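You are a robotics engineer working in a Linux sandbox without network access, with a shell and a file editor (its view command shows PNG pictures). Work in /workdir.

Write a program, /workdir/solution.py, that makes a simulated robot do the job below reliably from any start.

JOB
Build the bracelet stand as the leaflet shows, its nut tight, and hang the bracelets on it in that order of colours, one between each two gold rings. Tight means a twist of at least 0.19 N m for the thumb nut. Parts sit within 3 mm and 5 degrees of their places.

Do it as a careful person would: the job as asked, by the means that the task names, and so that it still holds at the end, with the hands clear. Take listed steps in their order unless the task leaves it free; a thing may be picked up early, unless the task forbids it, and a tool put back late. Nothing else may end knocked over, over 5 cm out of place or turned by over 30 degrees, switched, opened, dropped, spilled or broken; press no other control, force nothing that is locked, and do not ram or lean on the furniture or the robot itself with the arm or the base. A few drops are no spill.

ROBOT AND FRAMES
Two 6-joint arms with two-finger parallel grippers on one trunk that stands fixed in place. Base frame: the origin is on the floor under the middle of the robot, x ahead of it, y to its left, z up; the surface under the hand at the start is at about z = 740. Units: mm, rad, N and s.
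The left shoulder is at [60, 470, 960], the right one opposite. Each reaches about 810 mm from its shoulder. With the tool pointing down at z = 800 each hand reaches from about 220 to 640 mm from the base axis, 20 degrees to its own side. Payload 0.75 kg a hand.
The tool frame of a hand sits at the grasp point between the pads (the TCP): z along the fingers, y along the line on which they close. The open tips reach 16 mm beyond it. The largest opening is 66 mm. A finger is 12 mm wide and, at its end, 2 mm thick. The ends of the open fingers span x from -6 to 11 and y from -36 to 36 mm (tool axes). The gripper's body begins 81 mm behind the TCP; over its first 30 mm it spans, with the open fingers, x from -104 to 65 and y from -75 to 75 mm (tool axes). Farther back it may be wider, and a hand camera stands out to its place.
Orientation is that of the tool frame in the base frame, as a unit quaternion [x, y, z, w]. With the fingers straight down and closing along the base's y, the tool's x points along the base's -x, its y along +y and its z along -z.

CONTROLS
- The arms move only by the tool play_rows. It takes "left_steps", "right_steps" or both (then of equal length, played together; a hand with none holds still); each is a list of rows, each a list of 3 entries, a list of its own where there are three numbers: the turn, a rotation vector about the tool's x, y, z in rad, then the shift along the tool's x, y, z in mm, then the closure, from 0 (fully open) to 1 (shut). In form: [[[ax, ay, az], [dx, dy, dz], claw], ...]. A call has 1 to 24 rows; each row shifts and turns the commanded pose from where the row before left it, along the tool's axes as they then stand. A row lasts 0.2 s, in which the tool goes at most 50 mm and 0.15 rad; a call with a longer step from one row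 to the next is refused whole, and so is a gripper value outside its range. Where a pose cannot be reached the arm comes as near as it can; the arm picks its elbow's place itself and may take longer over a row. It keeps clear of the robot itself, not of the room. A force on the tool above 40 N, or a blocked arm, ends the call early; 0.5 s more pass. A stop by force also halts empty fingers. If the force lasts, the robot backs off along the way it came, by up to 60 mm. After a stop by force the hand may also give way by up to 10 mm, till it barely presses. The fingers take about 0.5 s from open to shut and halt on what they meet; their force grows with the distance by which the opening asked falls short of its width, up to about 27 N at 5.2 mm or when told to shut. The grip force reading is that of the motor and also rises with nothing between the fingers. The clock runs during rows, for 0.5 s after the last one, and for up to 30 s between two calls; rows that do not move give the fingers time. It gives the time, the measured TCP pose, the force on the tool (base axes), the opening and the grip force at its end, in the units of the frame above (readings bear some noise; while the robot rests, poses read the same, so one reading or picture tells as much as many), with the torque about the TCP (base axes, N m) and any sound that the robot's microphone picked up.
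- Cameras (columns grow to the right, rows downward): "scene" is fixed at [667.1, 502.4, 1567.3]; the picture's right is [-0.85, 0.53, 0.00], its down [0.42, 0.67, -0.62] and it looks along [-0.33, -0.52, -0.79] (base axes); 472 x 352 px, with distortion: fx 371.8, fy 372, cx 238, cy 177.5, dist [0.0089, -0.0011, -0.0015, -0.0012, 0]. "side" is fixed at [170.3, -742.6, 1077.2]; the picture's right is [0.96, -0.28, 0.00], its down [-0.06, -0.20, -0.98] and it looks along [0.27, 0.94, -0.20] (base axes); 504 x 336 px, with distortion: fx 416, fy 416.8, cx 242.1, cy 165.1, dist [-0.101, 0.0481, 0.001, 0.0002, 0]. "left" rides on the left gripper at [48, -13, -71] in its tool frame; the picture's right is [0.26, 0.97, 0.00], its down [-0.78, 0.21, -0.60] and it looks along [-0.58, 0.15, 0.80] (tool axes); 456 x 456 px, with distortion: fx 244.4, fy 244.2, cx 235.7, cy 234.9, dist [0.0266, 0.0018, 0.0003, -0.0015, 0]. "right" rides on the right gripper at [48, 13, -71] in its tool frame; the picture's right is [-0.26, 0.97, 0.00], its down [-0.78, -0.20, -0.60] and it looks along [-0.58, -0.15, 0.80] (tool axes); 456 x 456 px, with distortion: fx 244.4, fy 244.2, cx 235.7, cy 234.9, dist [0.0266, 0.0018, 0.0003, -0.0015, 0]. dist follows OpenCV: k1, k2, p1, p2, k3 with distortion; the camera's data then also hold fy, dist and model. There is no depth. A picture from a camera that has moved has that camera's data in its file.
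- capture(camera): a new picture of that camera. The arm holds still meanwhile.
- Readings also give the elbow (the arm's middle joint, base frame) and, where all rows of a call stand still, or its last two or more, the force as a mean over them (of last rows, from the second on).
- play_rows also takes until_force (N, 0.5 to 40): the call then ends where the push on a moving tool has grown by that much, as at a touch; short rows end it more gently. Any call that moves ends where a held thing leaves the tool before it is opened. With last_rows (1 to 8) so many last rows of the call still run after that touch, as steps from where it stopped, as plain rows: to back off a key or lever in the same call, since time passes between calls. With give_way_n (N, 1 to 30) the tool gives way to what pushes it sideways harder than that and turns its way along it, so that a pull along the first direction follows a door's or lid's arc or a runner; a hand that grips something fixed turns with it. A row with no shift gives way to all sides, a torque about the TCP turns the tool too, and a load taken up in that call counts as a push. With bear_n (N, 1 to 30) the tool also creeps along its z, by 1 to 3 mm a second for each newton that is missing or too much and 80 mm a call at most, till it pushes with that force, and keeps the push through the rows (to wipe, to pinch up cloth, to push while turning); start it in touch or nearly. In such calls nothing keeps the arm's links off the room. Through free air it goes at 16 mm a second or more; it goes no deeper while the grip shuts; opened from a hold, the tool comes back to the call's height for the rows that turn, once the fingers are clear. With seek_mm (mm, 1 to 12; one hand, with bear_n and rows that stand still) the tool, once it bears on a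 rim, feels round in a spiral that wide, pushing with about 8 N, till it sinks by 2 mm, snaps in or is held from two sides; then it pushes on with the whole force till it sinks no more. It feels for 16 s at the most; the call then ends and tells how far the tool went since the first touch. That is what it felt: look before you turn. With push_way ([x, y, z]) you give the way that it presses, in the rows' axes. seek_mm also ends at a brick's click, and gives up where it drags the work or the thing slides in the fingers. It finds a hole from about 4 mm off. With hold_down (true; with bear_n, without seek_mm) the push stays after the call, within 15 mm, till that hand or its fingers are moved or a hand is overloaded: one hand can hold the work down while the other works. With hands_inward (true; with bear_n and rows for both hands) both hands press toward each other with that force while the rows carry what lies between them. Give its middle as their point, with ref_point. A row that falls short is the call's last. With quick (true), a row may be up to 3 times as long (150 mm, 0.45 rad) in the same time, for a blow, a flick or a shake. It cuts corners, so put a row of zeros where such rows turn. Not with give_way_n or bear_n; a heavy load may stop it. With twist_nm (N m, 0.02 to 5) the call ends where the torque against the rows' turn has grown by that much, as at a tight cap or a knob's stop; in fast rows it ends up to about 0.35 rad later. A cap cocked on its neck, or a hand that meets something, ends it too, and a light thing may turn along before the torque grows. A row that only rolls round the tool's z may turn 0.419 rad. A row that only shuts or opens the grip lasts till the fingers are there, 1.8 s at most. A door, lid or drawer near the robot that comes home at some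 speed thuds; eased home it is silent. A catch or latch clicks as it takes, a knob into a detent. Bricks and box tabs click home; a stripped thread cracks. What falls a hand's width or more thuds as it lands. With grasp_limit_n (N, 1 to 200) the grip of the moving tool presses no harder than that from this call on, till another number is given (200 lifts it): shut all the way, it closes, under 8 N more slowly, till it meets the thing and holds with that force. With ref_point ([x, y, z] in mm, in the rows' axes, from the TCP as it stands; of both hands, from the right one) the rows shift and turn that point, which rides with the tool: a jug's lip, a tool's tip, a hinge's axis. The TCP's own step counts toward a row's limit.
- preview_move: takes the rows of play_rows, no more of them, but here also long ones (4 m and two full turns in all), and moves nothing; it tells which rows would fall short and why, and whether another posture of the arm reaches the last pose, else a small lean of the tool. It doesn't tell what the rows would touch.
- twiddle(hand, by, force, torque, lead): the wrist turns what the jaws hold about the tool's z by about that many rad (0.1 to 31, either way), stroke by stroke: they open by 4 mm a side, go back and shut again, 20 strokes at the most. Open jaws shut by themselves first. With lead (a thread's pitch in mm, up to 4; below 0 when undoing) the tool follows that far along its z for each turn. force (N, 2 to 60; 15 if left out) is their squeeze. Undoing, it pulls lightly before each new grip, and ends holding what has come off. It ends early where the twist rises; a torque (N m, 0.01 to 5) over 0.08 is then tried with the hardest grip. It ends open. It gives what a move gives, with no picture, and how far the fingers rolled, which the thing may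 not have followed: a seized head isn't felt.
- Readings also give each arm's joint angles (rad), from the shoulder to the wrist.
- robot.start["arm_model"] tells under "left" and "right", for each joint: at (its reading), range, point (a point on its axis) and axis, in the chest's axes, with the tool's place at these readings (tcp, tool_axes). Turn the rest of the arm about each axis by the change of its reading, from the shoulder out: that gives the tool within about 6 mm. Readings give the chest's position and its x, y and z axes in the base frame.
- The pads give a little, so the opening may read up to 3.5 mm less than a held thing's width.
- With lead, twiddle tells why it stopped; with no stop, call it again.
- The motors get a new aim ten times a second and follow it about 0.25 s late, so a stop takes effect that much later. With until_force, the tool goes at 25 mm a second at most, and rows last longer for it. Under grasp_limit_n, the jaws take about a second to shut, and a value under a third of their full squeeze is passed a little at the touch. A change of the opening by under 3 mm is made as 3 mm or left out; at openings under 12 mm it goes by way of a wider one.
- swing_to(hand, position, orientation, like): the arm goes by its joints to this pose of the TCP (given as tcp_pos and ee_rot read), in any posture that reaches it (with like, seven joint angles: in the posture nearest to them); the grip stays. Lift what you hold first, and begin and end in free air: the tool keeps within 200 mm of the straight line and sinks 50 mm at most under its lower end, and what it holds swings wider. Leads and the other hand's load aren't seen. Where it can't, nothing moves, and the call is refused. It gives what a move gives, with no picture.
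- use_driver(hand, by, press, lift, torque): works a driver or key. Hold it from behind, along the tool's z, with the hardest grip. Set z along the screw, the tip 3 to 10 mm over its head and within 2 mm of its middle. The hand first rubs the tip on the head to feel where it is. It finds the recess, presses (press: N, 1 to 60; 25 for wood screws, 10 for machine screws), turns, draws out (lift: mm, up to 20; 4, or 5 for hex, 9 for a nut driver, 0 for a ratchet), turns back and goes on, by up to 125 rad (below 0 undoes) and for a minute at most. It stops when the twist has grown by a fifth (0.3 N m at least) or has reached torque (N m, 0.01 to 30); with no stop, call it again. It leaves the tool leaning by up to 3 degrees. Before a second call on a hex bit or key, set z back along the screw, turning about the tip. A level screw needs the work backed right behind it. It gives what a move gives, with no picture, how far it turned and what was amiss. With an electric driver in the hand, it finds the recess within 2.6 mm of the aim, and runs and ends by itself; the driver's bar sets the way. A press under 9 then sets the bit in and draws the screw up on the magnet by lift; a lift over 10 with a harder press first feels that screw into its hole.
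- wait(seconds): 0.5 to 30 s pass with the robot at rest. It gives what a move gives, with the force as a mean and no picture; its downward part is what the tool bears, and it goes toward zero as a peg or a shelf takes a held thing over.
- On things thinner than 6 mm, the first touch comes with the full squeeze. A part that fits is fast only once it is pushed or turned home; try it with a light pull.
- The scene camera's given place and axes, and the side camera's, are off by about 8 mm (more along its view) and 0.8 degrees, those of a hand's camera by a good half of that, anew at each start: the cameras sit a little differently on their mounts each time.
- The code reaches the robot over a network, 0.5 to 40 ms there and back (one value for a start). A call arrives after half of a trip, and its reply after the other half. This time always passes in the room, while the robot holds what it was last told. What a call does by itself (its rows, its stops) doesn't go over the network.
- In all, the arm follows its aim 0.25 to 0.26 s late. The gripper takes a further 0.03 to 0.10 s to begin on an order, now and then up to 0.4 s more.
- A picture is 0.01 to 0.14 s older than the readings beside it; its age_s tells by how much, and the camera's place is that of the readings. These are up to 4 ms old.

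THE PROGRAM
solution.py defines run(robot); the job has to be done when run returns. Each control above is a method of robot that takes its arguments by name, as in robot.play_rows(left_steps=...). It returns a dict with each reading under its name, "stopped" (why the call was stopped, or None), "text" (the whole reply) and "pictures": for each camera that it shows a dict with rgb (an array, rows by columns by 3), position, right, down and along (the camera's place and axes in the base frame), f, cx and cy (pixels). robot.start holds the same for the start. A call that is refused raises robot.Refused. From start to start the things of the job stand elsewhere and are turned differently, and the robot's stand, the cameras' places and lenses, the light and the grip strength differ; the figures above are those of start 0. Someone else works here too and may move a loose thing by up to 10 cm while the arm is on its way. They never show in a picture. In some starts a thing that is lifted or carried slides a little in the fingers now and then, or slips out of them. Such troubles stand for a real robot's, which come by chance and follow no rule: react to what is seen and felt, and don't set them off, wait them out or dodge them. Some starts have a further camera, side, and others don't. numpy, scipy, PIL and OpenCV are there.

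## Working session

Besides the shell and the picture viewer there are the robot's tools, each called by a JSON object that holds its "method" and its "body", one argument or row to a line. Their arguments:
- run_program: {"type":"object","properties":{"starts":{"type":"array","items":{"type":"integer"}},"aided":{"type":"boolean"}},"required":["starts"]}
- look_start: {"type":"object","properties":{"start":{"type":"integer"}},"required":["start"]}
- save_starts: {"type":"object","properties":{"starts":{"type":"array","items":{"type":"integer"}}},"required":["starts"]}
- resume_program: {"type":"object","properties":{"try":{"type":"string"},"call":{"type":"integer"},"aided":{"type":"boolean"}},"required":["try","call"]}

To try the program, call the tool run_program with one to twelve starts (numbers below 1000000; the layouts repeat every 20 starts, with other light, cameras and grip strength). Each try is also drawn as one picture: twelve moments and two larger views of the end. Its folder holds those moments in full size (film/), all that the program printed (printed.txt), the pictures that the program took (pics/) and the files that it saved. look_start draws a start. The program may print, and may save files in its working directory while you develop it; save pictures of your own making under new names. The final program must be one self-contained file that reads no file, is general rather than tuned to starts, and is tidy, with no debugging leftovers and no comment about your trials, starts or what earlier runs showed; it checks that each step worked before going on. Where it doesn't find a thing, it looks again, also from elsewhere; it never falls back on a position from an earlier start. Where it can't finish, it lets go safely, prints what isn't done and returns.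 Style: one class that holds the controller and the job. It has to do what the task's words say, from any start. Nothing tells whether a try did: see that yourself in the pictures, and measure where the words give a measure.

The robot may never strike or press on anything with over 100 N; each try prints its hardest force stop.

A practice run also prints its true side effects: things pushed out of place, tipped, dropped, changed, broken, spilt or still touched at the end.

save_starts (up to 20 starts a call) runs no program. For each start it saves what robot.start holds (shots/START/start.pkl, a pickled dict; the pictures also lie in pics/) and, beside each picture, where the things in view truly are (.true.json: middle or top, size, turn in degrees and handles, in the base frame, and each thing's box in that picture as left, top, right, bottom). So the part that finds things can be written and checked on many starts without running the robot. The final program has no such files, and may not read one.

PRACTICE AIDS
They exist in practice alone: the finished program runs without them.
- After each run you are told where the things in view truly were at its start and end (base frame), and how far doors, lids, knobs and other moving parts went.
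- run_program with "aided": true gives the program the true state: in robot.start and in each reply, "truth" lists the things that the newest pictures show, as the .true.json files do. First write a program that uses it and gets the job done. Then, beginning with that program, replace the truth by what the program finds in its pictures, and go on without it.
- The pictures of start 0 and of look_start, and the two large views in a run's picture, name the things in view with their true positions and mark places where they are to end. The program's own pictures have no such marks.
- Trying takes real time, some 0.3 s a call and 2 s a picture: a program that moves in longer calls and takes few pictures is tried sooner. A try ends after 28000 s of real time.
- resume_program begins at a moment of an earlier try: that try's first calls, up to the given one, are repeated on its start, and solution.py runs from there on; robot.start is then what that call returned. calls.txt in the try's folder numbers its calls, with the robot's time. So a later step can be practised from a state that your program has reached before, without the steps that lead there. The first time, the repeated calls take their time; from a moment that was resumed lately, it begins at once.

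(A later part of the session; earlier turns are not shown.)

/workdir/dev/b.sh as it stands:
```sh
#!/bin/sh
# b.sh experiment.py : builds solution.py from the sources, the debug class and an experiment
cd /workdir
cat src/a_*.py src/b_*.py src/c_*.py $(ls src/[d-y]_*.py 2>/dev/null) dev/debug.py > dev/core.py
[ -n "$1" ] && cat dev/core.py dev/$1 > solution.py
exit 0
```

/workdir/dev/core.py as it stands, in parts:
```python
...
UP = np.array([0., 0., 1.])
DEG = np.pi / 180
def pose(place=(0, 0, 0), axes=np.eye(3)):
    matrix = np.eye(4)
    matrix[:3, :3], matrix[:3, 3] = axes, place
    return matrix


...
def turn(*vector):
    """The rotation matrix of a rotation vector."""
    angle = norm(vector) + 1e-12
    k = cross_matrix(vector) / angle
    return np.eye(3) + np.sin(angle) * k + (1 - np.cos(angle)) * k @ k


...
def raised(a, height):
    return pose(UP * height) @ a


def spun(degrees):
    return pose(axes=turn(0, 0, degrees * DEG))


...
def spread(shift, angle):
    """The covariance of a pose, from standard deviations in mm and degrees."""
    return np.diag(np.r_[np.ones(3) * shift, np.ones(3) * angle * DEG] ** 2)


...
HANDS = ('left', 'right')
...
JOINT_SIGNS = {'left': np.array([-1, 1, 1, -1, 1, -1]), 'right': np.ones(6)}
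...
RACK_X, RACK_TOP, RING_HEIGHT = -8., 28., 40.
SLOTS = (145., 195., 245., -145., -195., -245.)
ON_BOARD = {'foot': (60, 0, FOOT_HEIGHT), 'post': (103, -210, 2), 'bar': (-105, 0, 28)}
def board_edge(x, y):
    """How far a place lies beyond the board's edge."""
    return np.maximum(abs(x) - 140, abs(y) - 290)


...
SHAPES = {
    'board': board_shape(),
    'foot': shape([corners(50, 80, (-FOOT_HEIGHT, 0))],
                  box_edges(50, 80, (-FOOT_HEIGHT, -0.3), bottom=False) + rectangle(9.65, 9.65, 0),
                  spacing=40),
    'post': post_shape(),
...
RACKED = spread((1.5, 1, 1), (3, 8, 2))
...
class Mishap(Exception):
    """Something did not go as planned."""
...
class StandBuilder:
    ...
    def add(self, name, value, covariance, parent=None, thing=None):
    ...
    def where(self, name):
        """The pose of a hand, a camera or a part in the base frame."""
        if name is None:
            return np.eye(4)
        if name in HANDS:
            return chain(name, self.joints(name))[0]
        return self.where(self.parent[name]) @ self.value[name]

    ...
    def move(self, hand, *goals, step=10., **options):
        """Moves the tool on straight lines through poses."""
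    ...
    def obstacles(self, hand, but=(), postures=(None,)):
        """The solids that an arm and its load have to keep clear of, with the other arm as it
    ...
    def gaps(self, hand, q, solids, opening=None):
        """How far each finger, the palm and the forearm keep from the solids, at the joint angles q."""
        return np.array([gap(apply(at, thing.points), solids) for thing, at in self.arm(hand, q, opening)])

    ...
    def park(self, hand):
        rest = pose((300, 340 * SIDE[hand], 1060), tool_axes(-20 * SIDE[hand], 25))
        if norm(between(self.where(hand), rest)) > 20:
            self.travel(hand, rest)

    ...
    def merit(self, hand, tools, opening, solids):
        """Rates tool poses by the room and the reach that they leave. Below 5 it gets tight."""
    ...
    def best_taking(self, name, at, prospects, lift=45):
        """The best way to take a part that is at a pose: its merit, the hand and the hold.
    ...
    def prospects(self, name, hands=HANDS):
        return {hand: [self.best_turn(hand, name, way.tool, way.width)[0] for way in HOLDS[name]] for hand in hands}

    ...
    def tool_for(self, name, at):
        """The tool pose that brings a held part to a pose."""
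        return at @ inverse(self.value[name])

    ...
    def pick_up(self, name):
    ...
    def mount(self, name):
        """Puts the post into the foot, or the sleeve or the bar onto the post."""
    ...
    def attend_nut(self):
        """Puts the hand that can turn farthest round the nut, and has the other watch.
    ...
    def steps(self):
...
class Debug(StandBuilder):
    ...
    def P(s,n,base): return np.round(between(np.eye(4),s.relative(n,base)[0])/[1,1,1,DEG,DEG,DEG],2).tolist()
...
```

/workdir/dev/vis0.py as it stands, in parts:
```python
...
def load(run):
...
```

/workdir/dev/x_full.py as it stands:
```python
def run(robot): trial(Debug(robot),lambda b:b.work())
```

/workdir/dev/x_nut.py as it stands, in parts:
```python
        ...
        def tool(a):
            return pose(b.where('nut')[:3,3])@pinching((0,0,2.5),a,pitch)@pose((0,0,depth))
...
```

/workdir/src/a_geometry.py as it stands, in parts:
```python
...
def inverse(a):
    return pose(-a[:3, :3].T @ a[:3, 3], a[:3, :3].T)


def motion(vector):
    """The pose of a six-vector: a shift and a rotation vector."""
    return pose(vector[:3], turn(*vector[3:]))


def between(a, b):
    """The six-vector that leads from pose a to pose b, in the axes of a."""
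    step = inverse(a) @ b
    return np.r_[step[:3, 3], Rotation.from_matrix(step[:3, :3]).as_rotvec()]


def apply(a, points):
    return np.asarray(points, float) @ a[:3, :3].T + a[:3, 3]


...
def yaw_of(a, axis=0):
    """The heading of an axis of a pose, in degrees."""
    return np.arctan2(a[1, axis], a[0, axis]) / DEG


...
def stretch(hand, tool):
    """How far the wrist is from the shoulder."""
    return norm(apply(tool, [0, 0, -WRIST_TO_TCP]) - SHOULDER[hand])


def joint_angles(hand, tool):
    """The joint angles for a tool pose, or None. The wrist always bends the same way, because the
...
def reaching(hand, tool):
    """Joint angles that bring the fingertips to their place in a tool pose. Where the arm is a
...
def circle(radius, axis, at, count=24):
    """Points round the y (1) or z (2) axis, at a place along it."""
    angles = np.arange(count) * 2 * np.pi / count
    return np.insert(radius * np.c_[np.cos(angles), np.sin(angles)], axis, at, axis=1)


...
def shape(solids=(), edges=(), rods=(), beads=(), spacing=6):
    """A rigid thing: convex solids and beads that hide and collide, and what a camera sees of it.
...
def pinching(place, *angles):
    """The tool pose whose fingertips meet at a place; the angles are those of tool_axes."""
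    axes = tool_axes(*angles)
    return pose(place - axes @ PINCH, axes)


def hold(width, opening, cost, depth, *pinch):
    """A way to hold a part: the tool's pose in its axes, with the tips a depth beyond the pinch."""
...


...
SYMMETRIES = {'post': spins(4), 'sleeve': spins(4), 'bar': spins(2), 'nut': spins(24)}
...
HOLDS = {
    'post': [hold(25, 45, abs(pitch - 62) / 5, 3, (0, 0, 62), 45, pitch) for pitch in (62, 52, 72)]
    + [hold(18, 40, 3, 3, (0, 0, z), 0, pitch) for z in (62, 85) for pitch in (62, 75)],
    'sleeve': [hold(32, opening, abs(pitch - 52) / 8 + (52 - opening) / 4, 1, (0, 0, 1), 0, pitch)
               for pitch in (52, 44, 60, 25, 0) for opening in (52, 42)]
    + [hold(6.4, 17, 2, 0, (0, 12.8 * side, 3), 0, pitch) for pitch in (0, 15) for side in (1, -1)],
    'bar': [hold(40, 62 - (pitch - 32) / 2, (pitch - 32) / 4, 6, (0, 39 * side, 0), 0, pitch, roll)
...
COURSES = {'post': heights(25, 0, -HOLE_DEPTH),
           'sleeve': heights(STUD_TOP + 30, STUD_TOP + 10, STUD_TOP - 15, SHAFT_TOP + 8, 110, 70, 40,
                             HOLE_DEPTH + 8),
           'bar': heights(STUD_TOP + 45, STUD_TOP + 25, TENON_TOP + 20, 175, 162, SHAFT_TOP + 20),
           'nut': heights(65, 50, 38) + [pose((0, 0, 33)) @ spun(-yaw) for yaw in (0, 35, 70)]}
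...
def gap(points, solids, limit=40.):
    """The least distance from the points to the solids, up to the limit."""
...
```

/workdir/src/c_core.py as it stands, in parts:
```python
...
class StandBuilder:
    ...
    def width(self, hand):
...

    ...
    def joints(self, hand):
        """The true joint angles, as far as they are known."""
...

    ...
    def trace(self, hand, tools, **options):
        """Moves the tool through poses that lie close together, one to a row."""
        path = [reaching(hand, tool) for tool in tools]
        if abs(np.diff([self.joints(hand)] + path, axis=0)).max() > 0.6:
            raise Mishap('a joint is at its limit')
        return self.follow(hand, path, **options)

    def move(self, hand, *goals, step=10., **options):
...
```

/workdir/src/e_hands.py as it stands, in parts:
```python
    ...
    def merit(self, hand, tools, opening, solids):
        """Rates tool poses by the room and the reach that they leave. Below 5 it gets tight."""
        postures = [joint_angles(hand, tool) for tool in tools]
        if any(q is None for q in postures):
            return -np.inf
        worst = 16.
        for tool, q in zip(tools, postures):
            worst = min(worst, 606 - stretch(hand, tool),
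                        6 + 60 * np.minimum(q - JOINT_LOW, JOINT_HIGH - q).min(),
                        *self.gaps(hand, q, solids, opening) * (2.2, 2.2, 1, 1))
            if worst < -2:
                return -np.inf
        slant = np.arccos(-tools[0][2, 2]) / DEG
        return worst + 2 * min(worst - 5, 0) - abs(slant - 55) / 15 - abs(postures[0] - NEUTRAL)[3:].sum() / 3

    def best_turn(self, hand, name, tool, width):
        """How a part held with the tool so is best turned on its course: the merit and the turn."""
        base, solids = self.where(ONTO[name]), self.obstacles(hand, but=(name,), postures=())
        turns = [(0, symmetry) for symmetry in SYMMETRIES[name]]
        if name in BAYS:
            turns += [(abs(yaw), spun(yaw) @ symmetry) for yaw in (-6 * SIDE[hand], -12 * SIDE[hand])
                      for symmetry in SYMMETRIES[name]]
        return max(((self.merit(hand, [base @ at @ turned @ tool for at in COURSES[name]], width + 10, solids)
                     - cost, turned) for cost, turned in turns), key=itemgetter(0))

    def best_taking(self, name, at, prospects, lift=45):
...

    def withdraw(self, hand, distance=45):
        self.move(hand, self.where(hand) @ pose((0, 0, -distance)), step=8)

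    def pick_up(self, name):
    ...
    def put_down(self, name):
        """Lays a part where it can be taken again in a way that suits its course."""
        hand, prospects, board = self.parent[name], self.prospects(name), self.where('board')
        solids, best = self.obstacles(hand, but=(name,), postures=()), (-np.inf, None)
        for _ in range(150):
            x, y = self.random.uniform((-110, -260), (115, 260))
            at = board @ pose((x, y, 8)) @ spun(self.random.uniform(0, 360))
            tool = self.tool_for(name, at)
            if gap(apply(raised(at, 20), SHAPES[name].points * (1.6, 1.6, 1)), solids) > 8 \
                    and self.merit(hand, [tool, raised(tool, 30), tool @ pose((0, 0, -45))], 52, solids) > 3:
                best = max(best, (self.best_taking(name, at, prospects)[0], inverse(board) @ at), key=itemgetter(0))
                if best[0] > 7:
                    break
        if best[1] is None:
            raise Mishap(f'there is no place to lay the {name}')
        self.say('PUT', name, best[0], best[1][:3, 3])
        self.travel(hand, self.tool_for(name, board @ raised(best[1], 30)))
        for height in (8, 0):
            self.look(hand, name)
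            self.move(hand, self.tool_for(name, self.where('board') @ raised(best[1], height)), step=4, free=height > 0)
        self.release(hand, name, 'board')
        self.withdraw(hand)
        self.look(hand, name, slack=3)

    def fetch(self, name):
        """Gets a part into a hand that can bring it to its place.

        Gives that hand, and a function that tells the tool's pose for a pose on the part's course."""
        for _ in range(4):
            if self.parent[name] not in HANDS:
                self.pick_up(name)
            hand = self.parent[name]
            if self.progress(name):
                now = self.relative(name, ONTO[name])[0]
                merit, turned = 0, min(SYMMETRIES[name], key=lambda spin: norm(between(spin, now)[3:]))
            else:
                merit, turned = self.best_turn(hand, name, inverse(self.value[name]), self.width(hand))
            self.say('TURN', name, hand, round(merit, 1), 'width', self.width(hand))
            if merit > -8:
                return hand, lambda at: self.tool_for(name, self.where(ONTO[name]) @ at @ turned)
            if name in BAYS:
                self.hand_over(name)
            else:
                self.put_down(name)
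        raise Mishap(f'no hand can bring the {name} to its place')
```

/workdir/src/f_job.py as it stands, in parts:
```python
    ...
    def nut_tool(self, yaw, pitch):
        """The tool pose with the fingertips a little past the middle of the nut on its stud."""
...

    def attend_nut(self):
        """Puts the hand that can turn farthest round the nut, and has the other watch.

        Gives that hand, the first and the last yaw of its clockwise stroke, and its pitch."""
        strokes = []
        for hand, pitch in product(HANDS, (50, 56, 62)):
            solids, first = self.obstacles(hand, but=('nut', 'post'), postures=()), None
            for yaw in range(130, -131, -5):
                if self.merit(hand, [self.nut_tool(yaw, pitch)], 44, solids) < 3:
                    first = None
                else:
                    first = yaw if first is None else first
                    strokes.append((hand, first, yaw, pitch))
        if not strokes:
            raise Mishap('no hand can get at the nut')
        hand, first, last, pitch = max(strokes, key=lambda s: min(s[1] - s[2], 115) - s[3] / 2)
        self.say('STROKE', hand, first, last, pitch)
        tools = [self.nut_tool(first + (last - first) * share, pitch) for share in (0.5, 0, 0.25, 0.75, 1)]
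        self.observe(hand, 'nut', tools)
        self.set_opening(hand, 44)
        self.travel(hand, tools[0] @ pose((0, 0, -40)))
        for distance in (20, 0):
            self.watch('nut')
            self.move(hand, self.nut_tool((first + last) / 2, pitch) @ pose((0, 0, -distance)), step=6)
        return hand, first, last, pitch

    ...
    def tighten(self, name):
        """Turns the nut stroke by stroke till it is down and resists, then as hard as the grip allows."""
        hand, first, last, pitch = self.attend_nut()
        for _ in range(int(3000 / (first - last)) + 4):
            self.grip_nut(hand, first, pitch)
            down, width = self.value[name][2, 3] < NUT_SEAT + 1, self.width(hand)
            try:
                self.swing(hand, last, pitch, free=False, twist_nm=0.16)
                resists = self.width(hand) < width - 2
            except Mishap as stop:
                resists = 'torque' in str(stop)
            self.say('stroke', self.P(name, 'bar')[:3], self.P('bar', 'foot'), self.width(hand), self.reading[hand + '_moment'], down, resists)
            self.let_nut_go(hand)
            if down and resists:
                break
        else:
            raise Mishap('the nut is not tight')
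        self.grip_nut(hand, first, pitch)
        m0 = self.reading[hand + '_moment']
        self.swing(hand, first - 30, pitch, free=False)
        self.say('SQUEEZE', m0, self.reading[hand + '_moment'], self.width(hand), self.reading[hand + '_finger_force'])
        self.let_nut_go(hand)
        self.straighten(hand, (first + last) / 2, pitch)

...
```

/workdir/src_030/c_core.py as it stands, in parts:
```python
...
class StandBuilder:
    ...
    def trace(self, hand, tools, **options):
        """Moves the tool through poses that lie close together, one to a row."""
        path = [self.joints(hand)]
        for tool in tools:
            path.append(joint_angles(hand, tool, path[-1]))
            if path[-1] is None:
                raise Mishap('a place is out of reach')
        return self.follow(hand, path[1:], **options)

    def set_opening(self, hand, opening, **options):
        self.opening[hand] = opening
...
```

```bash
cd /workdir; cat > dev/dry.py <<'E'
import sys,json,glob
exec(open('/workdir/dev/core.py').read())
def truth(s):
    T={}
    for f in glob.glob(f'/workdir/shots/{s}/**/*.true.json',recursive=True):
        d=json.load(open(f)); d=d if isinstance(d,list) else d.get('things',d)
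        for o in d: T[o['name']]=o
    return T
def true_rest(T,n,B):
    o=T[n]; p=np.array(o['centre'])-B; tilt=o.get('tilt',0)*DEG
    bey=board_edge(*p[:2]); out=np.array([np.sign(p[0]),0,0] if bey==abs(p[0])-140 else [0,np.sign(p[1]),0])
    return pose(p,turn(*np.cross(UP,out)*tilt))@spun(o['yaw'])
class Dry(Debug):
    def __init__(s,start):
        st=pickle.load(open(f'/workdir/shots/{start}/start.pkl','rb')); s.out=[]
        super().__init__(SimpleNamespace(start=st)); s.reading=dict(st); s.T=truth(start); s.rows=0; s.want={}
        B=np.array(s.T['bracelet board']['centre']); B[2]=752
        s.add('board',pose(B),spread(1,1),None,SHAPES['board']); s.site=s.where('board')
        for n,p in ON_BOARD.items(): s.add(n,pose(p),spread(1,1),'board',SHAPES[n])
        for n,t in (('sleeve','square sleeve'),('nut','thumb nut')): s.add(n,true_rest(s.T,t,B),spread(1,1),'board',SHAPES[n])
        for n,y in zip(('blue','red','green','yellow','purple','orange'),SLOTS): s.add(n,pose((RACK_X,y,40)),RACKED,'board',SHAPES[n])
    def mark(s,n): pass
    def say(s,*a):
        if a[0] in SHOW: print('    ',*a)
    def look(s,hand,*names,slack=1): s.picture=None; return {n:True for n in names}
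    def spot(s,p,n): return True
    def take(s,hand,name,way): s.want[hand]=way.width; super().take(hand,name,way)
    def set_opening(s,hand,o,**k): s.opening[hand]=o; s.reading[hand+'_gripper_width']=o or s.want.get(hand,26)-1
    def grip_nut(s,hand,*a):
        s.value['nut'][2,3]=28; s.want[hand]=26; super().grip_nut(hand,*a)
    def follow(s,hand,path,free=True,**o):
        s.rows+=len(path); q=path[-1]*JOINT_SIGNS[hand]; s.reading[hand+'_joint angles']=np.insert(q,2,0)
        if 'twist_nm' in o: raise Mishap('torque')
    def recover(s,name,t): raise t
    def insert(s,hand,name,tool,mouth): s.move(hand,tool(raised(mouth,4)),tool(raised(mouth,-5)))
SHOW=('TROUBLE','NO OBSERVER','PUT','PICK','TURN','OVER','STROKE')
if __name__=='__main__':
  for st in map(int,sys.argv[1:]):
    b=Dry(st); t=time.process_time(); print('start',st,b.site[:3,3])
    try:
        for h in HANDS: b.park(h)
        b.steps(); h,f,l,p=b.attend_nut(); b.grip_nut(h,(f+l)/2,p)
    except Mishap as e: print('  FAILED',e)
    print('  rows',b.rows,'cpu %.0f'%(time.process_time()-t))
E
cd v; python ../dev/dry.py 0 1 2>&1 | cut -c1-150
```

```text
start 0 [435.  35. 752.]
     PICK post right 12.6 [ 0.   8.8 -4.7] [103.0, -210.0, 2.0, 0.0, 0.0, 0.0]
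     TURN post right 14.4 width 17
     PICK sleeve left 5.0 [-5.9 -5.2 -6.2] [26.0, 289.0, 8.0, 0.0, 0.0, 131.0]
     TURN sleeve left 7.3 width 31
     PICK bar left 9.5 [ 5.3  0.  -8.5] [-105.0, 0.0, 28.0, 0.0, 0.0, 0.0]
     TURN bar left 13.9 width 39
     PICK nut left 9.3 [ 0.  -7.4 -6.7] [100.0, 225.0, 8.0, 0.0, 0.0, 90.0]
     TURN nut left 15.1 width 25
     STROKE left 25 -90 50
     PICK green left -5.4 [ 8.1  0.  -5.9] [-8.0, 245.0, 40.0, 0.0, 0.0, 0.0]
     TURN green left -6.7 width 8.6
     PICK yellow right -5.4 [ 8.1  0.  -5.9] [-8.0, -145.0, 40.0, 0.0, 0.0, 0.0]
     TURN yellow right -inf width 8.6
     OVER yellow 13.1 [ 0.  -9.8 -1.9]
     TURN yellow left 11.8 width 8.6
     PICK blue left -5.4 [ 8.1  0.  -5.9] [-8.0, 145.0, 40.0, 0.0, 0.0, 0.0]
     TURN blue left -6.7 width 8.6
     PICK orange right -5.6 [ 8.1  0.  -5.9] [-8.0, -245.0, 40.0, 0.0, 0.0, 0.0]
     TURN orange right -inf width 8.6
     OVER orange 13.1 [ 0.  -9.8 -1.9]
     TURN orange left 11.8 width 8.6
     PICK purple right 13.3 [ 8.1  0.  -5.9] [-8.0, -195.0, 40.0, 0.0, 0.0, 0.0]
     TURN purple right 11.9 width 8.6
     PICK red left 13.2 [ 8.1  0.  -5.9] [-8.0, 195.0, 40.0, 0.0, 0.0, 0.0]
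     TURN red left 11.8 width 8.6
     STROKE left 25 -85 50
  rows 2099 cpu 50
start 1 [535.  35. 752.]
     PICK post right 7.2 [ 5.6  5.6 -6.2] [103.0, -210.0, 2.0, 0.0, 0.0, 0.0]
     TURN post right 12.9 width 24
     PICK sleeve left 1.8 [ 5.3 -5.9 -6.2] [-165.0, 7.0, -4.0, 0.0, 0.0, 132.0]
     TURN sleeve left 7.5 width 31
     PICK bar left 3.6 [ 6.4  0.  -7.7] [-105.0, 0.0, 28.0, 0.0, 0.0, 0.0]
     TURN bar left 7.8 width 39
     PICK nut left 4.1 [ 0.  -7.4 -6.7] [96.0, 210.0, 8.0, 0.0, 0.0, -30.0]
     TURN nut left 3.6 width 25
     STROKE left 5 -85 56
     PICK green left -5.0 [ 8.1 -0.  -5.9] [-8.0, 245.0, 40.0, 0.0, 0.0, 0.0]
     TURN green left -inf width 8.6
     OVER green 11.8 [0.  9.1 4.2]
     TURN green right 11.4 width 8.6
     PICK yellow right -4.9 [ 8.1 -0.  -5.9] [-8.0, -145.0, 40.0, 0.0, 0.0, 0.0]
     TURN yellow right -inf width 8.6
     OVER yellow 13.0 [-0.  -9.9  1.2]
     TURN yellow left 11.8 width 8.6
     PICK blue left -4.9 [ 8.1 -0.  -5.9] [-8.0, 145.0, 40.0, 0.0, 0.0, 0.0]
     TURN blue left -inf width 8.6
     OVER blue 13.1 [-0.   9.9  1.2]
     TURN blue right 11.9 width 8.6
     PICK orange right -4.9 [ 8.1 -0.  -5.9] [-8.0, -245.0, 40.0, 0.0, 0.0, 0.0]
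     TURN orange right -inf width 8.6
     OVER orange 13.0 [-0.  -9.9  1.2]
     TURN orange left 11.8 width 8.6
     PICK purple right 13.1 [ 9.5  0.  -3.1] [-8.0, -195.0, 40.0, 0.0, 0.0, 0.0]
     TURN purple right 11.9 width 8.6
     PICK red left 13.3 [ 8.1  0.  -5.9] [-8.0, 195.0, 40.0, 0.0, 0.0, 0.0]
     TURN red left 11.8 width 8.6
     STROKE left 5 -80 50
  rows 2195 cpu 44
```

```bash
cd /workdir; python - <<'E'
def sub(p,a,b):
    s=open(p).read(); assert s.count(a)==1,(p,a,s.count(a)); open(p,'w').write(s.replace(a,b))
e='/workdir/src/e_hands.py'
sub(e,"        for _ in range(4):\n            if self.parent[name] not in HANDS:","        for least in (0, -4, -8, -8):\n            if self.parent[name] not in HANDS:")
sub(e,"merit, turned = 0, min(SYMMETRIES","merit, turned = 1, min(SYMMETRIES")
sub(e,"if merit > -8:","if merit > least:")
E
dev/b.sh x_full.py; cd v; export OMP_NUM_THREADS=1 OPENBLAS_NUM_THREADS=1; (python ../dev/dry.py 2 3 4 5 6 7 8 9 10 > d1.txt 2>&1 &  python ../dev/dry.py 11 12 13 14 15 16 17 18 19 > d2.txt 2>&1; wait); cat > ../dev/dsum.py <<'E'
import sys,re
for f in sys.argv[1:]:
    line=''
    for l in open(f):
        w=l.split()
        if w[0]=='start': print(line); line='%s %s: '%(w[1],''.join(w[2:4]))
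        elif w[0]=='PICK': line+=' | %s %s%s'%(w[1][:3],w[2][0],w[3])
        elif w[0]=='TURN': line+='>'+w[3]
        elif w[0]=='OVER': line+=' o'
        elif w[0]=='STROKE': line+=' S'+w[1][0]+','.join(w[2:])
        elif w[0]=='rows': pass
        else: line+=' !!'+l.strip()[:110]
    print(line)
E
python ../dev/dsum.py d1.txt d2.txt
```

```text
2 [435.35.:  | pos r12.6>14.4 | sle l-8.2>-7.8 !!PUT sleeve -8.116258276351966 [-98.4 170.3   8. ] | sle l-8.1>-7.8 !!TROUBLE sleeve there is no place to lay the sleeve ['mount:1498', 'bring:1481', 'fetch:1438', 'put_down:1409'] !!FAILED there is no place to lay the sleeve
3 [435.35.:  | pos r12.6>14.4 | sle l7.6>7.3 | bar l9.5>13.9 | nut l9.3>15.1 Sl25,-90,50 | gre l-5.4>-6.7 o>11.9 | yel r-5.4>-inf o>11.8 | blu l-5.4>-6.7 o>11.9 | ora r-5.6>-inf o>11.8 | pur r13.3>11.9 | red l13.2>11.8 Sl25,-85,50
4 [435.35.:  | pos r12.6>14.4 | sle l-13.5>-7.8 !!TROUBLE sleeve there is no place to lay the sleeve ['mount:1498', 'bring:1481', 'fetch:1438', 'put_down:1409'] !!FAILED there is no place to lay the sleeve
5 [535.35.:  | pos r7.2>12.9 | sle l6.6>7.5 | bar l3.6>7.8 | nut l4.3>3.6 Sl5,-85,56 | gre l-5.0>-inf o>11.4 | yel r-4.9>-inf o>11.8 | blu l-4.9>-inf o>11.9 | ora r-4.9>-inf o>11.8 | pur r13.1>11.9 | red l13.3>11.8 Sl5,-80,50
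6 [435.85.:  | pos r9.5>11.1 !!TROUBLE sleeve the sleeve lies where no hand can take it ['mount:1498', 'bring:1481', 'fetch:1425', 'pick_up:1 !!FAILED the sleeve lies where no hand can take it
7 [485.85.:  | pos r6.9>12.4 | sle l5.8>6.7 | bar l9.5>13.9 | nut l9.3>15.3 Sl30,-85,50 | gre l3.7>2.4 | yel l10.4>11.4 | blu l3.0>2.4 | ora r-4.9>-inf o>11.4 | pur r13.2>12.0 | red l12.8>11.4 Sl30,-85,50
8 [435.35.:  | pos r12.6>14.4 | sle l8.3>7.3 | bar l9.5>13.9 | nut l9.3>15.1 Sl25,-90,50 | gre l-5.4>-6.7 o>11.9 | yel r-5.4>-inf o>11.8 | blu l-5.4>-6.7 o>11.9 | ora r-5.6>-inf o>11.8 | pur r13.3>11.9 | red l13.2>11.8 Sl25,-85,50
9 [485.35.:  | pos r5.1>6.3 !!TROUBLE post a place is out of reach ['mount:1511', 'withdraw:1365', 'move:1002', 'trace:990', 'reaching:152'] !!FAILED a place is out of reach
10 [435.35.:  | pos r12.6>14.4 | sle r-8.6>-7.7 !!PUT sleeve 7.13414983874682 [-105.5 -217.4    8. ] | sle r7.1>7.4 | bar l9.5>13.9 | nut l9.3>15.1 Sl25,-90,50 | gre l-5.4>-6.7 o>11.9 | yel r-5.4>-inf o>11.8 | blu l-5.4>-6.7 o>11.9 | ora r-5.6>-inf o>11.8 | pur r13.3>11.9 | red l13.2>11.8 Sl25,-85,50

11 [435.35.:  | pos r12.6>14.4 | sle l7.6>7.3 | bar l9.5>13.9 | nut l9.3>15.1 Sl25,-90,50 | gre l-5.4>-6.7 o>11.9 | yel r-5.4>-inf o>11.8 | blu l-5.4>-6.7 o>11.9 | ora r-5.6>-inf o>11.8 | pur r13.3>11.9 | red l13.2>11.8 Sl25,-85,50
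12 [435.35.:  | pos r12.6>14.4 | sle l7.3>7.3 | bar l9.5>13.9 | nut l9.3>15.1 Sl25,-90,50 | gre l-5.4>-6.7 o>11.9 | yel r-5.4>-inf o>11.8 | blu l-5.4>-6.7 o>11.9 | ora r-5.6>-inf o>11.8 | pur r13.3>11.9 | red l13.2>11.8 Sl25,-85,50
13 [435.35.:  | pos r12.6>14.4 | sle l7.6>7.3 | bar l9.5>13.9 | nut l9.3>15.1 Sl25,-90,50 | gre l-5.4>-6.7 o>11.9 | yel r-5.4>-inf o>11.8 | blu l-5.4>-6.7 o>11.9 | ora r-5.6>-inf o>11.8 | pur r13.3>11.9 | red l13.2>11.8 Sl25,-85,50
14 [435.35.:  | pos r12.6>14.4 | sle l-3.5>6.7 | bar l9.5>13.9 | nut l9.3>15.1 Sl25,-90,50 | gre l-5.4>-6.7 o>11.9 | yel r-5.4>-inf o>11.8 | blu l-5.4>-6.7 o>11.9 | ora r-5.6>-inf o>11.8 | pur r13.3>11.9 | red l13.2>11.8 Sl25,-85,50
15 [435.35.:  | pos r12.6>14.4 | sle l8.5>7.3 | bar l9.5>13.9 | nut l9.3>15.1 Sl25,-90,50 | gre l-5.4>-6.7 o>11.9 | yel r-5.4>-inf o>11.8 | blu l-5.4>-6.7 o>11.9 | ora r-5.6>-inf o>11.8 | pur r13.3>11.9 | red l13.2>11.8 Sl25,-85,50
16 [535.35.:  | pos r7.2>12.9 | sle l7.3>7.5 | bar l3.6>7.8 | nut l4.3>3.6 Sl5,-85,56 | gre l-5.0>-inf o>11.4 | yel r-4.9>-inf o>11.8 | blu l-4.9>-inf o>11.9 | ora r-4.9>-inf o>11.8 | pur r13.1>11.9 | red l13.3>11.8 Sl5,-80,50
17 [435.35.:  | pos r12.6>14.4 | sle l7.6>7.3 | bar l9.5>13.9 | nut l9.3>15.1 Sl25,-90,50 | gre l-5.4>-6.7 o>11.9 | yel r-5.4>-inf o>11.8 | blu l-5.4>-6.7 o>11.9 | ora r-5.6>-inf o>11.8 | pur r13.3>11.9 | red l13.2>11.8 Sl25,-85,50
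18 [435.85.:  | pos r9.5>11.1 | sle l7.6>7.3 | bar l9.5>13.9 | nut l9.3>15.1 Sl40,-75,50 !!TROUBLE nut the nut is not tight ['tighten:1610'] !!FAILED the nut is not tight
19 [435.35.:  | pos r12.6>14.4 | sle l6.3>7.3 | bar l9.5>13.9 | nut l9.3>15.1 Sl25,-90,50 | gre l-5.4>-6.7 o>11.9 | yel r-5.4>-inf o>11.8 | blu l-5.4>-6.7 o>11.9 | ora r-5.6>-inf o>11.8 | pur r13.3>11.9 | red l13.2>11.8 Sl25,-85,50
```

```bash
cd /workdir; grep -h -o "TEXT.*" runs/*/log.txt runs/*/printed.txt 2>/dev/null | sed 's/[0-9.]\+/N/g' | sort | uniq -c | sort -rn | head -20; cd v; cat > /tmp/a.py <<'E'
import sys; sys.argv=sys.argv[:1]
exec(open('/workdir/dev/dry.py').read().split("if __name__")[0])
b=Dry(18); B=b.where('board')
for pitch in (50,56,62):
  for yaw in range(50,-95,-15):
    q=joint_angles('left',B@pinching((60,0,26+135+28+2.5),yaw,pitch)@pose((0,0,5))); print(pitch,yaw,None if q is None else (q*100).round())
E
python /tmp/a.py
```

```text
     32 TEXT stops so far: N, the hardest at N N
      9 TEXT stopped in row N (left hand): the held thing left the tool; the commanded pose is now the measured one
      6 TEXT stopped in row N (left hand): the torque grew by the amount asked; the commanded pose is now the measured one
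      2 TEXT left hand out of reach, approached as far as the arm can: row N (row N: the arm can't take that pose from this posture; short by N mm and N rad)
      1 TEXT stopped in row N (right hand): the force on the tool passed its limit at N N (the readings are from after the stop); the commanded pose is now the measured one
50 50 None
50 35 [-100.   86.   80.   87.  154. -167.]
50 20 [ -99.   67.  115.   91.  123. -163.]
50 5 [ -96.   54.  139.   96.   95. -153.]
50 -10 [ -91.   44.  157.   98.   67. -138.]
50 -25 [ -83.   37.  167.   86.   40. -108.]
50 -40 [-73.  34. 171.  13.  21. -15.]
50 -55 [-64.  36. 169. -80.  35.  98.]
50 -70 [-56.  42. 159. -97.  61. 134.]
50 -85 [-50.  51. 143. -97.  89. 151.]
56 50 None
56 35 [-102.   88.   83.   97.  155. -172.]
56 20 [-102.   68.  120.  104.  123. -172.]
56 5 [ -99.   54.  145.  112.   94. -169.]
56 -10 [ -93.   43.  164.  123.   65. -163.]
56 -25 [ -84.   36.  175.  132.   34. -154.]
56 -40 None
56 -55 [ -63.   35.  177. -133.   28.  151.]
56 -70 [ -54.   41.  167. -125.   59.  162.]
56 -85 [ -47.   51.  150. -114.   88.  168.]
62 50 None
62 35 [-104.   90.   86.  108.  156. -177.]
62 20 [-104.   70.  124.  116.  125. -182.]
62 5 [-101.   55.  150.  129.   96. -184.]
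62 -10 [ -95.   44.  170.  148.   67. -188.]
62 -25 [ -85.   37.  182.  180.   38. -202.]
62 -40 None
62 -55 [ -62.   36.  184. -191.   32.  209.]
62 -70 [ -52.   42.  173. -153.   61.  189.]
62 -85 [ -45.   52.  155. -132.   90.  185.]
```

```bash
cd /workdir/v; cat > /tmp/a.py <<'E'
import sys; sys.argv=sys.argv[:1]
exec(open('/workdir/dev/dry.py').read().split("if __name__")[0])
b=Dry(4)
for h in HANDS: b.park(h)
b.mount('post'); b.pick_up('sleeve'); name='sleeve'; hand='left'; board=b.where('board'); print(between(np.eye(4),inverse(b.value[name])))
solids=b.obstacles(hand,but=(name,),postures=()); P=b.prospects(name); print({h:np.round(p).tolist() for h,p in P.items()}); n=0
for _ in range(150):
    x, y = b.random.uniform((-110, -260), (115, 260)); yaw=b.random.uniform(0, 360)
    at = board @ pose((x, y, 8)) @ spun(yaw); tool = b.tool_for(name, at)
    g=gap(apply(raised(at, 20), SHAPES[name].points * (1.6, 1.6, 1)), solids)
    if g>8:
        n+=1; m=b.merit(hand, [tool, raised(tool, 30), tool @ pose((0, 0, -45))], 52, solids)
        if m>-99: print(round(x),round(y),round(yaw_of(tool,2)),round(m,1),round(b.best_taking(name,at,P)[0],1))
print(n)
E
python /tmp/a.py
```

```text
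     PICK post right 12.6 [ 0.   8.8 -4.7] [103.0, -210.0, 2.0, 0.0, 0.0, 0.0]
     TURN post right 14.4 width 17
     PICK sleeve left -13.5 [ 5.3  4.5 -7.2] [165.0, 294.0, -4.0, 0.0, 0.0, -50.0]
[-0.  -6.8 13.8 -1.8  1.8  0.7]
{'left': [7.0, 7.0, -8.0, -8.0, 7.0, 7.0, -inf, -inf, -inf, -inf, -inf, -inf, -inf, -inf], 'right': [7.0, 7.0, -8.0, -8.0, 7.0, 7.0, -inf, -inf, -inf, -inf, -inf, -inf, -inf, -inf]}
10
```

```bash
cd /workdir; python - <<'E'
def sub(p,a,b):
    s=open(p).read(); assert s.count(a)==1,(p,a,s.count(a)); open(p,'w').write(s.replace(a,b))
e='/workdir/src/e_hands.py'; c='/workdir/src/c_core.py'; g='/workdir/src/a_geometry.py'; f='/workdir/src/f_job.py'
s=open(e).read(); a=s.index("        solids, best = self.obstacles(hand, but=(name,), postures=()), (-np.inf, None)"); b=s.index("        if best[1] is None:")
s=s[:a]+'''        solids, options = self.obstacles(hand, but=(name,), postures=()), []
        places = [pose((x, y, 8)) for x, y in product(range(-120, 121, 15), range(-270, 271, 15))
                  if gap(apply(board, circle(25, 2, 16, 8) + (x, y, 0)), solids) > 10]
        for index in self.random.permutation(len(places) * 12):
            at = board @ places[index // 12] @ spun(30 * index)
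            tool = self.tool_for(name, at)
            if self.merit(hand, [tool, raised(tool, 30), tool @ pose((0, 0, -45))], self.width(hand) + 20, solids) > 2:
                options.append((self.best_taking(name, at, prospects)[0], inverse(board) @ at))
                if options[-1][0] > 7 - len(options) / 8:
                    break
        best = max(options, key=itemgetter(0), default=(0, None))
'''+s[b:]
open(e,'w').write(s)
sub(e,'''        if any(q is None for q in postures):
''','''        if any(q is None for q in postures) or abs(np.diff(postures, axis=0)).max(initial=0) > 3:
''')
sub(e,'''        return max(((self.merit(hand, [base @ at @ turned @ tool for at in COURSES[name]], width + 10, solids)
                     - cost, turned) for cost, turned in turns), key=itemgetter(0))
''','''
        def rate(turned):
            tools = [base @ at @ turned @ tool for at in COURSES[name]]
            return self.merit(hand, tools + [tools[-1] @ pose((0, 0, -45))], width + 10, solids)

        return max(((rate(turned) - cost, turned) for cost, turned in turns), key=itemgetter(0))
''')
sub(e,'''    def withdraw(self, hand, distance=45):
        self.move(hand, self.where(hand) @ pose((0, 0, -distance)), step=8)
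''','''    def withdraw(self, hand):
        """Draws a hand back along its fingers, as far as the joints allow."""
        goals = [self.where(hand) @ pose((0, 0, -distance)) for distance in (45, 35, 25, 15)]
        self.move(hand, next((goal for goal in goals if joint_angles(hand, goal) is not None), goals[-1]), step=8)
''')
sub(c,'''        path = [reaching(hand, tool) for tool in tools]
        if abs(np.diff([self.joints(hand)] + path, axis=0)).max() > 0.6:
            raise Mishap('a joint is at its limit')
        return self.follow(hand, path, **options)
''','''        path = [self.joints(hand)]
        for start, goal in zip([self.where(hand)] + tools, tools):
            parts = int(abs(reaching(hand, goal) - path[-1]).max() / 0.3) + 1
            path += [reaching(hand, start @ motion(between(start, goal) * (k + 1) / parts)) for k in range(parts)]
        if abs(np.diff(path, axis=0)).max() > 1:
            raise Mishap('a joint is at its limit')
        return self.follow(hand, path[1:], **options)
''')
sub(g,'''    'sleeve': [hold(32, opening, abs(pitch - 52) / 8 + (52 - opening) / 4, 1, (0, 0, 1), 0, pitch)
               for pitch in (52, 44, 60, 25, 0) for opening in (52, 42)]
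''','''    'sleeve': [hold(32, opening, abs(pitch - 52) / 8 + (52 - opening) / 4, 1, (0, 0, z), 0, pitch)
               for pitch in (52, 60, 44, 72, 84, 25, 0) for opening, z in ((52, 1), (42, 1), (40, 4))]
''')
sub(f,'''                if self.merit(hand, [self.nut_tool(yaw, pitch)], 44, solids) < 3:''','''                if self.merit(hand, [self.nut_tool(yaw + 5, pitch), self.nut_tool(yaw, pitch)], 44, solids) < 3:''')
sub(f,"first = yaw if first is None else first","first = yaw + 5 if first is None else first")
sub(f,'''                resists = 'torque' in str(stop)
''','''                resists = 'torque grew' in str(stop) or 'left the tool' in str(stop)
                if not resists:
                    raise
''')
sub('/workdir/dev/dry.py',"raise Mishap('torque')","raise Mishap('torque grew')")
E
dev/b.sh x_full.py; cd v; export OMP_NUM_THREADS=1 OPENBLAS_NUM_THREADS=1; (python ../dev/dry.py 2 4 6 9 1 > d1.txt 2>&1 &  python ../dev/dry.py 10 14 18 7 0 > d2.txt 2>&1; wait); python ../dev/dsum.py d1.txt d2.txt; grep rows d1.txt d2.txt
```

```text
2 [435.35.:  | pos r12.1>13.7 | sle l-8.2>-7.8 !!PUT sleeve 11.784476806869598 [105. 270.   8.] | sle l11.8>13.9 | bar l9.5>13.9 | nut l9.3>15.1 Sl25,-90,50 | gre l-5.4>-6.7 o>11.9 | yel r-5.4>-inf o>11.8 | blu l-5.4>-6.7 o>11.9 | ora r-5.6>-inf o>11.8 | pur r13.3>11.9 | red l13.2>11.8 Sl25,-85,50
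4 [435.35.:  | pos r12.1>13.7 | sle l-11.4>-7.1 !!PUT sleeve 7.541706611766126 [-105.  240.    8.] | sle l7.5>7.3 | bar l9.5>13.9 | nut l9.3>15.1 Sl25,-90,50 | gre l-5.4>-6.7 o>11.9 | yel r-5.4>-inf o>11.8 | blu l-5.4>-6.7 o>11.9 | ora r-5.6>-inf o>11.8 | pur r13.3>11.9 | red l13.2>11.8 Sl25,-85,50
6 [435.85.:  | pos r9.5>11.1 !!TROUBLE sleeve the sleeve lies where no hand can take it ['mount:1508', 'bring:1491', 'fetch:1435', 'pick_up:1 !!FAILED the sleeve lies where no hand can take it
9 [485.35.:  | pos r6.4>7.9 | sle l-9.0>-inf !!PUT sleeve 11.688236123876123 [-120.  255.    8.] | sle l11.7>14.0 | bar l9.5>13.9 | nut l9.3>15.0 Sl15,-100,50 | gre l-4.9>-inf o>11.9 | yel r-4.9>-inf o>11.8 | blu l-4.9>-inf o>11.9 | ora r-4.9>-inf o>11.8 | pur r13.1>11.9 | red l13.2>11.8 Sl15,-85,50
1 [535.35.:  | pos r7.2>9.7 | sle l1.8>7.5 | bar l3.6>7.8 | nut l4.1>3.6 Sl5,-85,56 | gre l-5.0>-inf o>11.4 | yel r-4.9>-inf o>11.8 | blu l-4.9>-inf o>11.9 | ora r-4.9>-inf o>11.8 | pur r13.1>11.9 | red l13.3>11.8 Sl5,-80,50

10 [435.35.:  | pos r12.1>13.7 | sle r-8.6>-7.7 !!PUT sleeve 10.61263129373651 [-120. -255.    8.] | sle r10.6>12.3 | bar l9.5>13.9 | nut l9.3>15.1 Sl25,-90,50 | gre l-5.4>-6.7 o>11.9 | yel r-5.4>-inf o>11.8 | blu l-5.4>-6.7 o>11.9 | ora r-5.6>-inf o>11.8 | pur r13.3>11.9 | red l13.2>11.8 Sl25,-85,50
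14 [435.35.:  | pos r12.1>13.7 | sle l0.4>5.7 | bar l9.5>13.9 | nut l9.3>15.1 Sl25,-90,50 | gre l-5.4>-6.7 o>11.9 | yel r-5.4>-inf o>11.8 | blu l-5.4>-6.7 o>11.9 | ora r-5.6>-inf o>11.8 | pur r13.3>11.9 | red l13.2>11.8 Sl25,-85,50
18 [435.85.:  | pos r9.5>11.1 | sle l7.6>7.3 | bar l9.5>13.9 | nut l9.3>15.1 Sl40,-75,50 | gre l8.3>7.3 | yel l12.8>11.4 | blu l8.8>7.3 | ora r-5.5>-inf o>11.4 | pur r13.4>12.0 | red l12.8>11.4 Sl40,-75,50 !!NO OBSERVER
7 [485.85.:  | pos r6.9>10.6 | sle l4.2>4.6 | bar l9.5>13.9 | nut l9.3>15.3 Sl30,-85,50 | gre l3.7>2.4 | yel l10.4>11.4 | blu l3.0>2.4 | ora r-4.9>-inf o>11.4 | pur r13.2>12.0 | red l12.8>11.4 Sl30,-85,50
0 [435.35.:  | pos r12.1>13.7 | sle l10.2>13.9 | bar l9.5>13.9 | nut l9.3>15.1 Sl25,-90,50 | gre l-5.4>-6.7 o>11.9 | yel r-5.4>-inf o>11.8 | blu l-5.4>-6.7 o>11.9 | ora r-5.6>-inf o>11.8 | pur r13.3>11.9 | red l13.2>11.8 Sl25,-85,50
d1.txt:  rows 2273 cpu 69
d1.txt:  rows 2282 cpu 68
d1.txt:  rows 203 cpu 4
d1.txt:  rows 2318 cpu 62
d1.txt:  rows 2203 cpu 47
d2.txt:  rows 2268 cpu 68
d2.txt:  rows 2161 cpu 61
d2.txt:  rows 1968 cpu 54
d2.txt:  rows 2007 cpu 45
d2.txt:  rows 2174 cpu 60
```

```bash
cd /workdir/v; cat > /tmp/a.py <<'E'
import sys; sys.argv=sys.argv[:1]
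exec(open('/workdir/dev/dry.py').read().split("if __name__")[0])
b=Dry(6); print(b.T['square sleeve'],b.T['bracelet stand leaflet'])
for h in HANDS: b.park(h)
b.mount('post'); name='sleeve'; at=b.where(name); out=[]
for hand in HANDS:
  solids=b.obstacles(hand,but=(name,),postures=())
  for way in HOLDS[name]:
    for sym in SYMMETRIES[name]:
        tool=at@sym@way.tool; tools=[tool, tool @ pose((0, 0, -26)), tool @ pose((0, 0, -55)), raised(tool, 45)]
        qs=[joint_angles(hand,t) for t in tools]
        if qs[0] is None: continue
        g=b.gaps(hand,qs[0],solids,way.opening)
        out.append((round(g.min(),1),hand,way.opening,(tool[:3,2]*10).round().tolist(),g.round(1).tolist(),[q is not None for q in qs]))
for o in sorted(out,reverse=True)[:14]: print(o)
print(len(out))
for s in range(20):
    T=truth(s); L=T.get('bracelet stand leaflet'); print(s,L and (np.array(L['centre'])-T['bracelet board']['centre']).tolist(),L and L['yaw'],end='; ')
E
python /tmp/a.py
```

```text
{'name': 'square sleeve', 'centre': [586.0, -31.0, 755.0], 'size': [32.0, 32.0, 16.0], 'yaw': -93.0, 'tilt': 31, 'foot_top_z': [740.0, 770.0]} {'name': 'bracelet stand leaflet', 'centre': [719.0, 97.0, 873.0], 'size': [420.0, 193.0, 265.0], 'yaw': -90.0, 'tilt': 0, 'foot_top_z': [740.0, 1005.0], 'box': [-9, 250, 280, 478]}
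     PICK post right 9.5 [ 0.   8.8 -4.7] [103.0, -210.0, 2.0, 0.0, 0.0, 0.0]
     TURN post right 11.1 width 17
0
0 [279.0, -55.0, 112.0] -85.0; 1 None None; 2 [286.0, -68.0, 112.0] -82.0; 3 [277.0, -83.0, 112.0] -84.0; 4 [298.0, -27.0, 112.0] -101.0; 5 None None; 6 [284.0, 12.0, 112.0] -90.0; 7 [289.0, 55.0, 112.0] -91.0; 8 [296.0, 8.0, 112.0] -95.0; 9 [286.0, -2.0, 112.0] -93.0; 10 [297.0, 11.0, 112.0] -99.0; 11 [297.0, 82.0, 112.0] -84.0; 12 [296.0, 50.0, 112.0] -98.0; 13 None None; 14 None None; 15 [297.0, 65.0, 112.0] -88.0; 16 None None; 17 None None; 18 [288.0, 17.0, 112.0] -98.0; 19 [293.0, -82.0, 112.0] -84.0; 
```

{"method": "look_start", "body": {
  "start": 6
}}

```text
clock: 0.0
left_tcp_pos: [327.5, 132.3, 1001.7]
left_ee_rot: [0.002, 1.0, 0.006, -0.004]
left_force: [-0.5, -0.6, 0.5]
left_moment: [0.03, 0.02, 0.02]
left_gripper_width: 66.1
left_finger_force: 0.1
left_joint angles: [0.901, 0.262, 0.0, 1.419, 0.0, 1.477, 0.897]
left_elbow: [144.0, 364.0, 1234.0]
right_tcp_pos: [317.4, -154.3, 1055.8]
right_ee_rot: [-0.002, 1.0, -0.007, -0.005]
right_force: [-0.1, -0.3, -0.6]
right_moment: [-0.03, 0.01, 0.02]
right_gripper_width: 66.1
right_finger_force: 0.1
right_joint angles: [0.887, 0.175, 0.0, 1.361, 0.0, 1.623, 0.883]
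right_elbow: [130.1, -384.1, 1244.9]
chest position: [0.1, 0.1, 960.0]
chest axes: [[1.0, 0.0, 0.0], [0.0, 1.0, 0.0], [0.0, 0.0, 1.0]]
pictures: runs/033_start6/pics/000_scene.png, runs/033_start6/pics/000_right.png, runs/033_start6/pics/000_left.png, runs/033_start6/pics/000_side.png
```

```bash
cd /workdir; python - <<'E'
import cv2,numpy as np
a=[cv2.imread(f'runs/033_start6/pics/000_{n}.png') for n in ('scene','side')]
a=[cv2.resize(i,None,fx=700/i.shape[1],fy=700/i.shape[1]) for i in a]; h=max(i.shape[0] for i in a)
cv2.imwrite('v/a.png',np.hstack([cv2.copyMakeBorder(i,0,h-i.shape[0],0,0,0) for i in a]))
E
```

```text
(no output)
```

View /workdir/v/a.png

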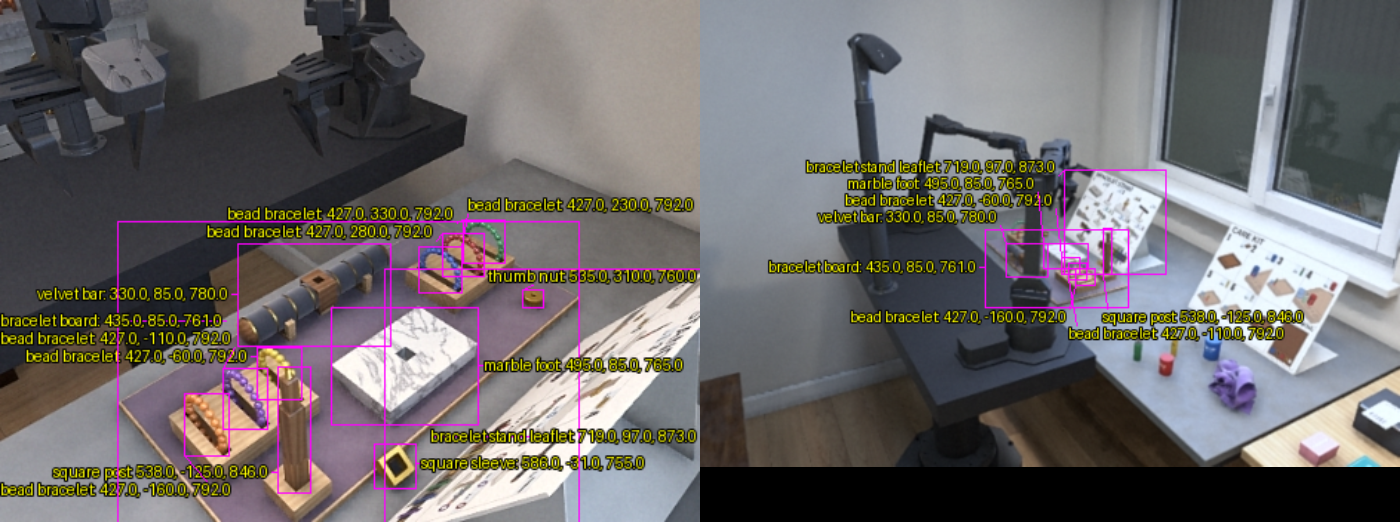

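```bash
cd /workdir/v; cat > /tmp/a.py <<'E'
import sys; sys.argv=sys.argv[:1]
exec(open('/workdir/dev/dry.py').read().split("if __name__")[0])
b=Dry(6); at=b.where('sleeve'); print(at)
for way in HOLDS['sleeve'][:21:3]:
    for sym in SYMMETRIES['sleeve']:
        tool=at@sym@way.tool; print((tool[:3,2]*10).round(),round(stretch('right',tool)),joint_angles('right',tool), end=' | ')
    print()
E
python /tmp/a.py
```

```text
[[ -0.    0.9   0.5 586. ]
 [ -1.   -0.1   0.  -31. ]
 [  0.   -0.5   0.9 755. ]
 [  0.    0.    0.    1. ]]
[-4. -8. -5.] 859 None | [ 4. -0. -9.] 637 None | [-3.  8. -5.] 654 None | [-10.   0.  -1.] 872 None | 
[-3. -9. -4.] 866 None | [ 5. -0. -9.] 619 None | [-2.  9. -5.] 638 None | [-10.   0.   0.] 880 None | 
[-4. -7. -6.] 851 None | [  2.  -0. -10.] 657 None | [-3.  7. -6.] 672 None | [-10.   0.  -3.] 862 None | 
[-2. -9. -2.] 872 None | [ 7. -0. -8.] 596 None | [-1.  9. -3.] 618 None | [-10.   0.   2.] 887 None | 
[ -1. -10.  -1.] 872 None | [ 8. -1. -6.] 580 None | [-0. 10. -1.] 603 None | [-9.  1.  4.] 888 None | 
[-5. -4. -8.] 822 None | [ -1.  -0. -10.] 709 None | [-4.  4. -8.] 717 None | [-8.  0. -6.] 829 None | 
[-5.  0. -9.] 771 None | [-5.  0. -9.] 776 None | [-5.  0. -9.] 776 None | [-5.  0. -9.] 771 None | 
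```

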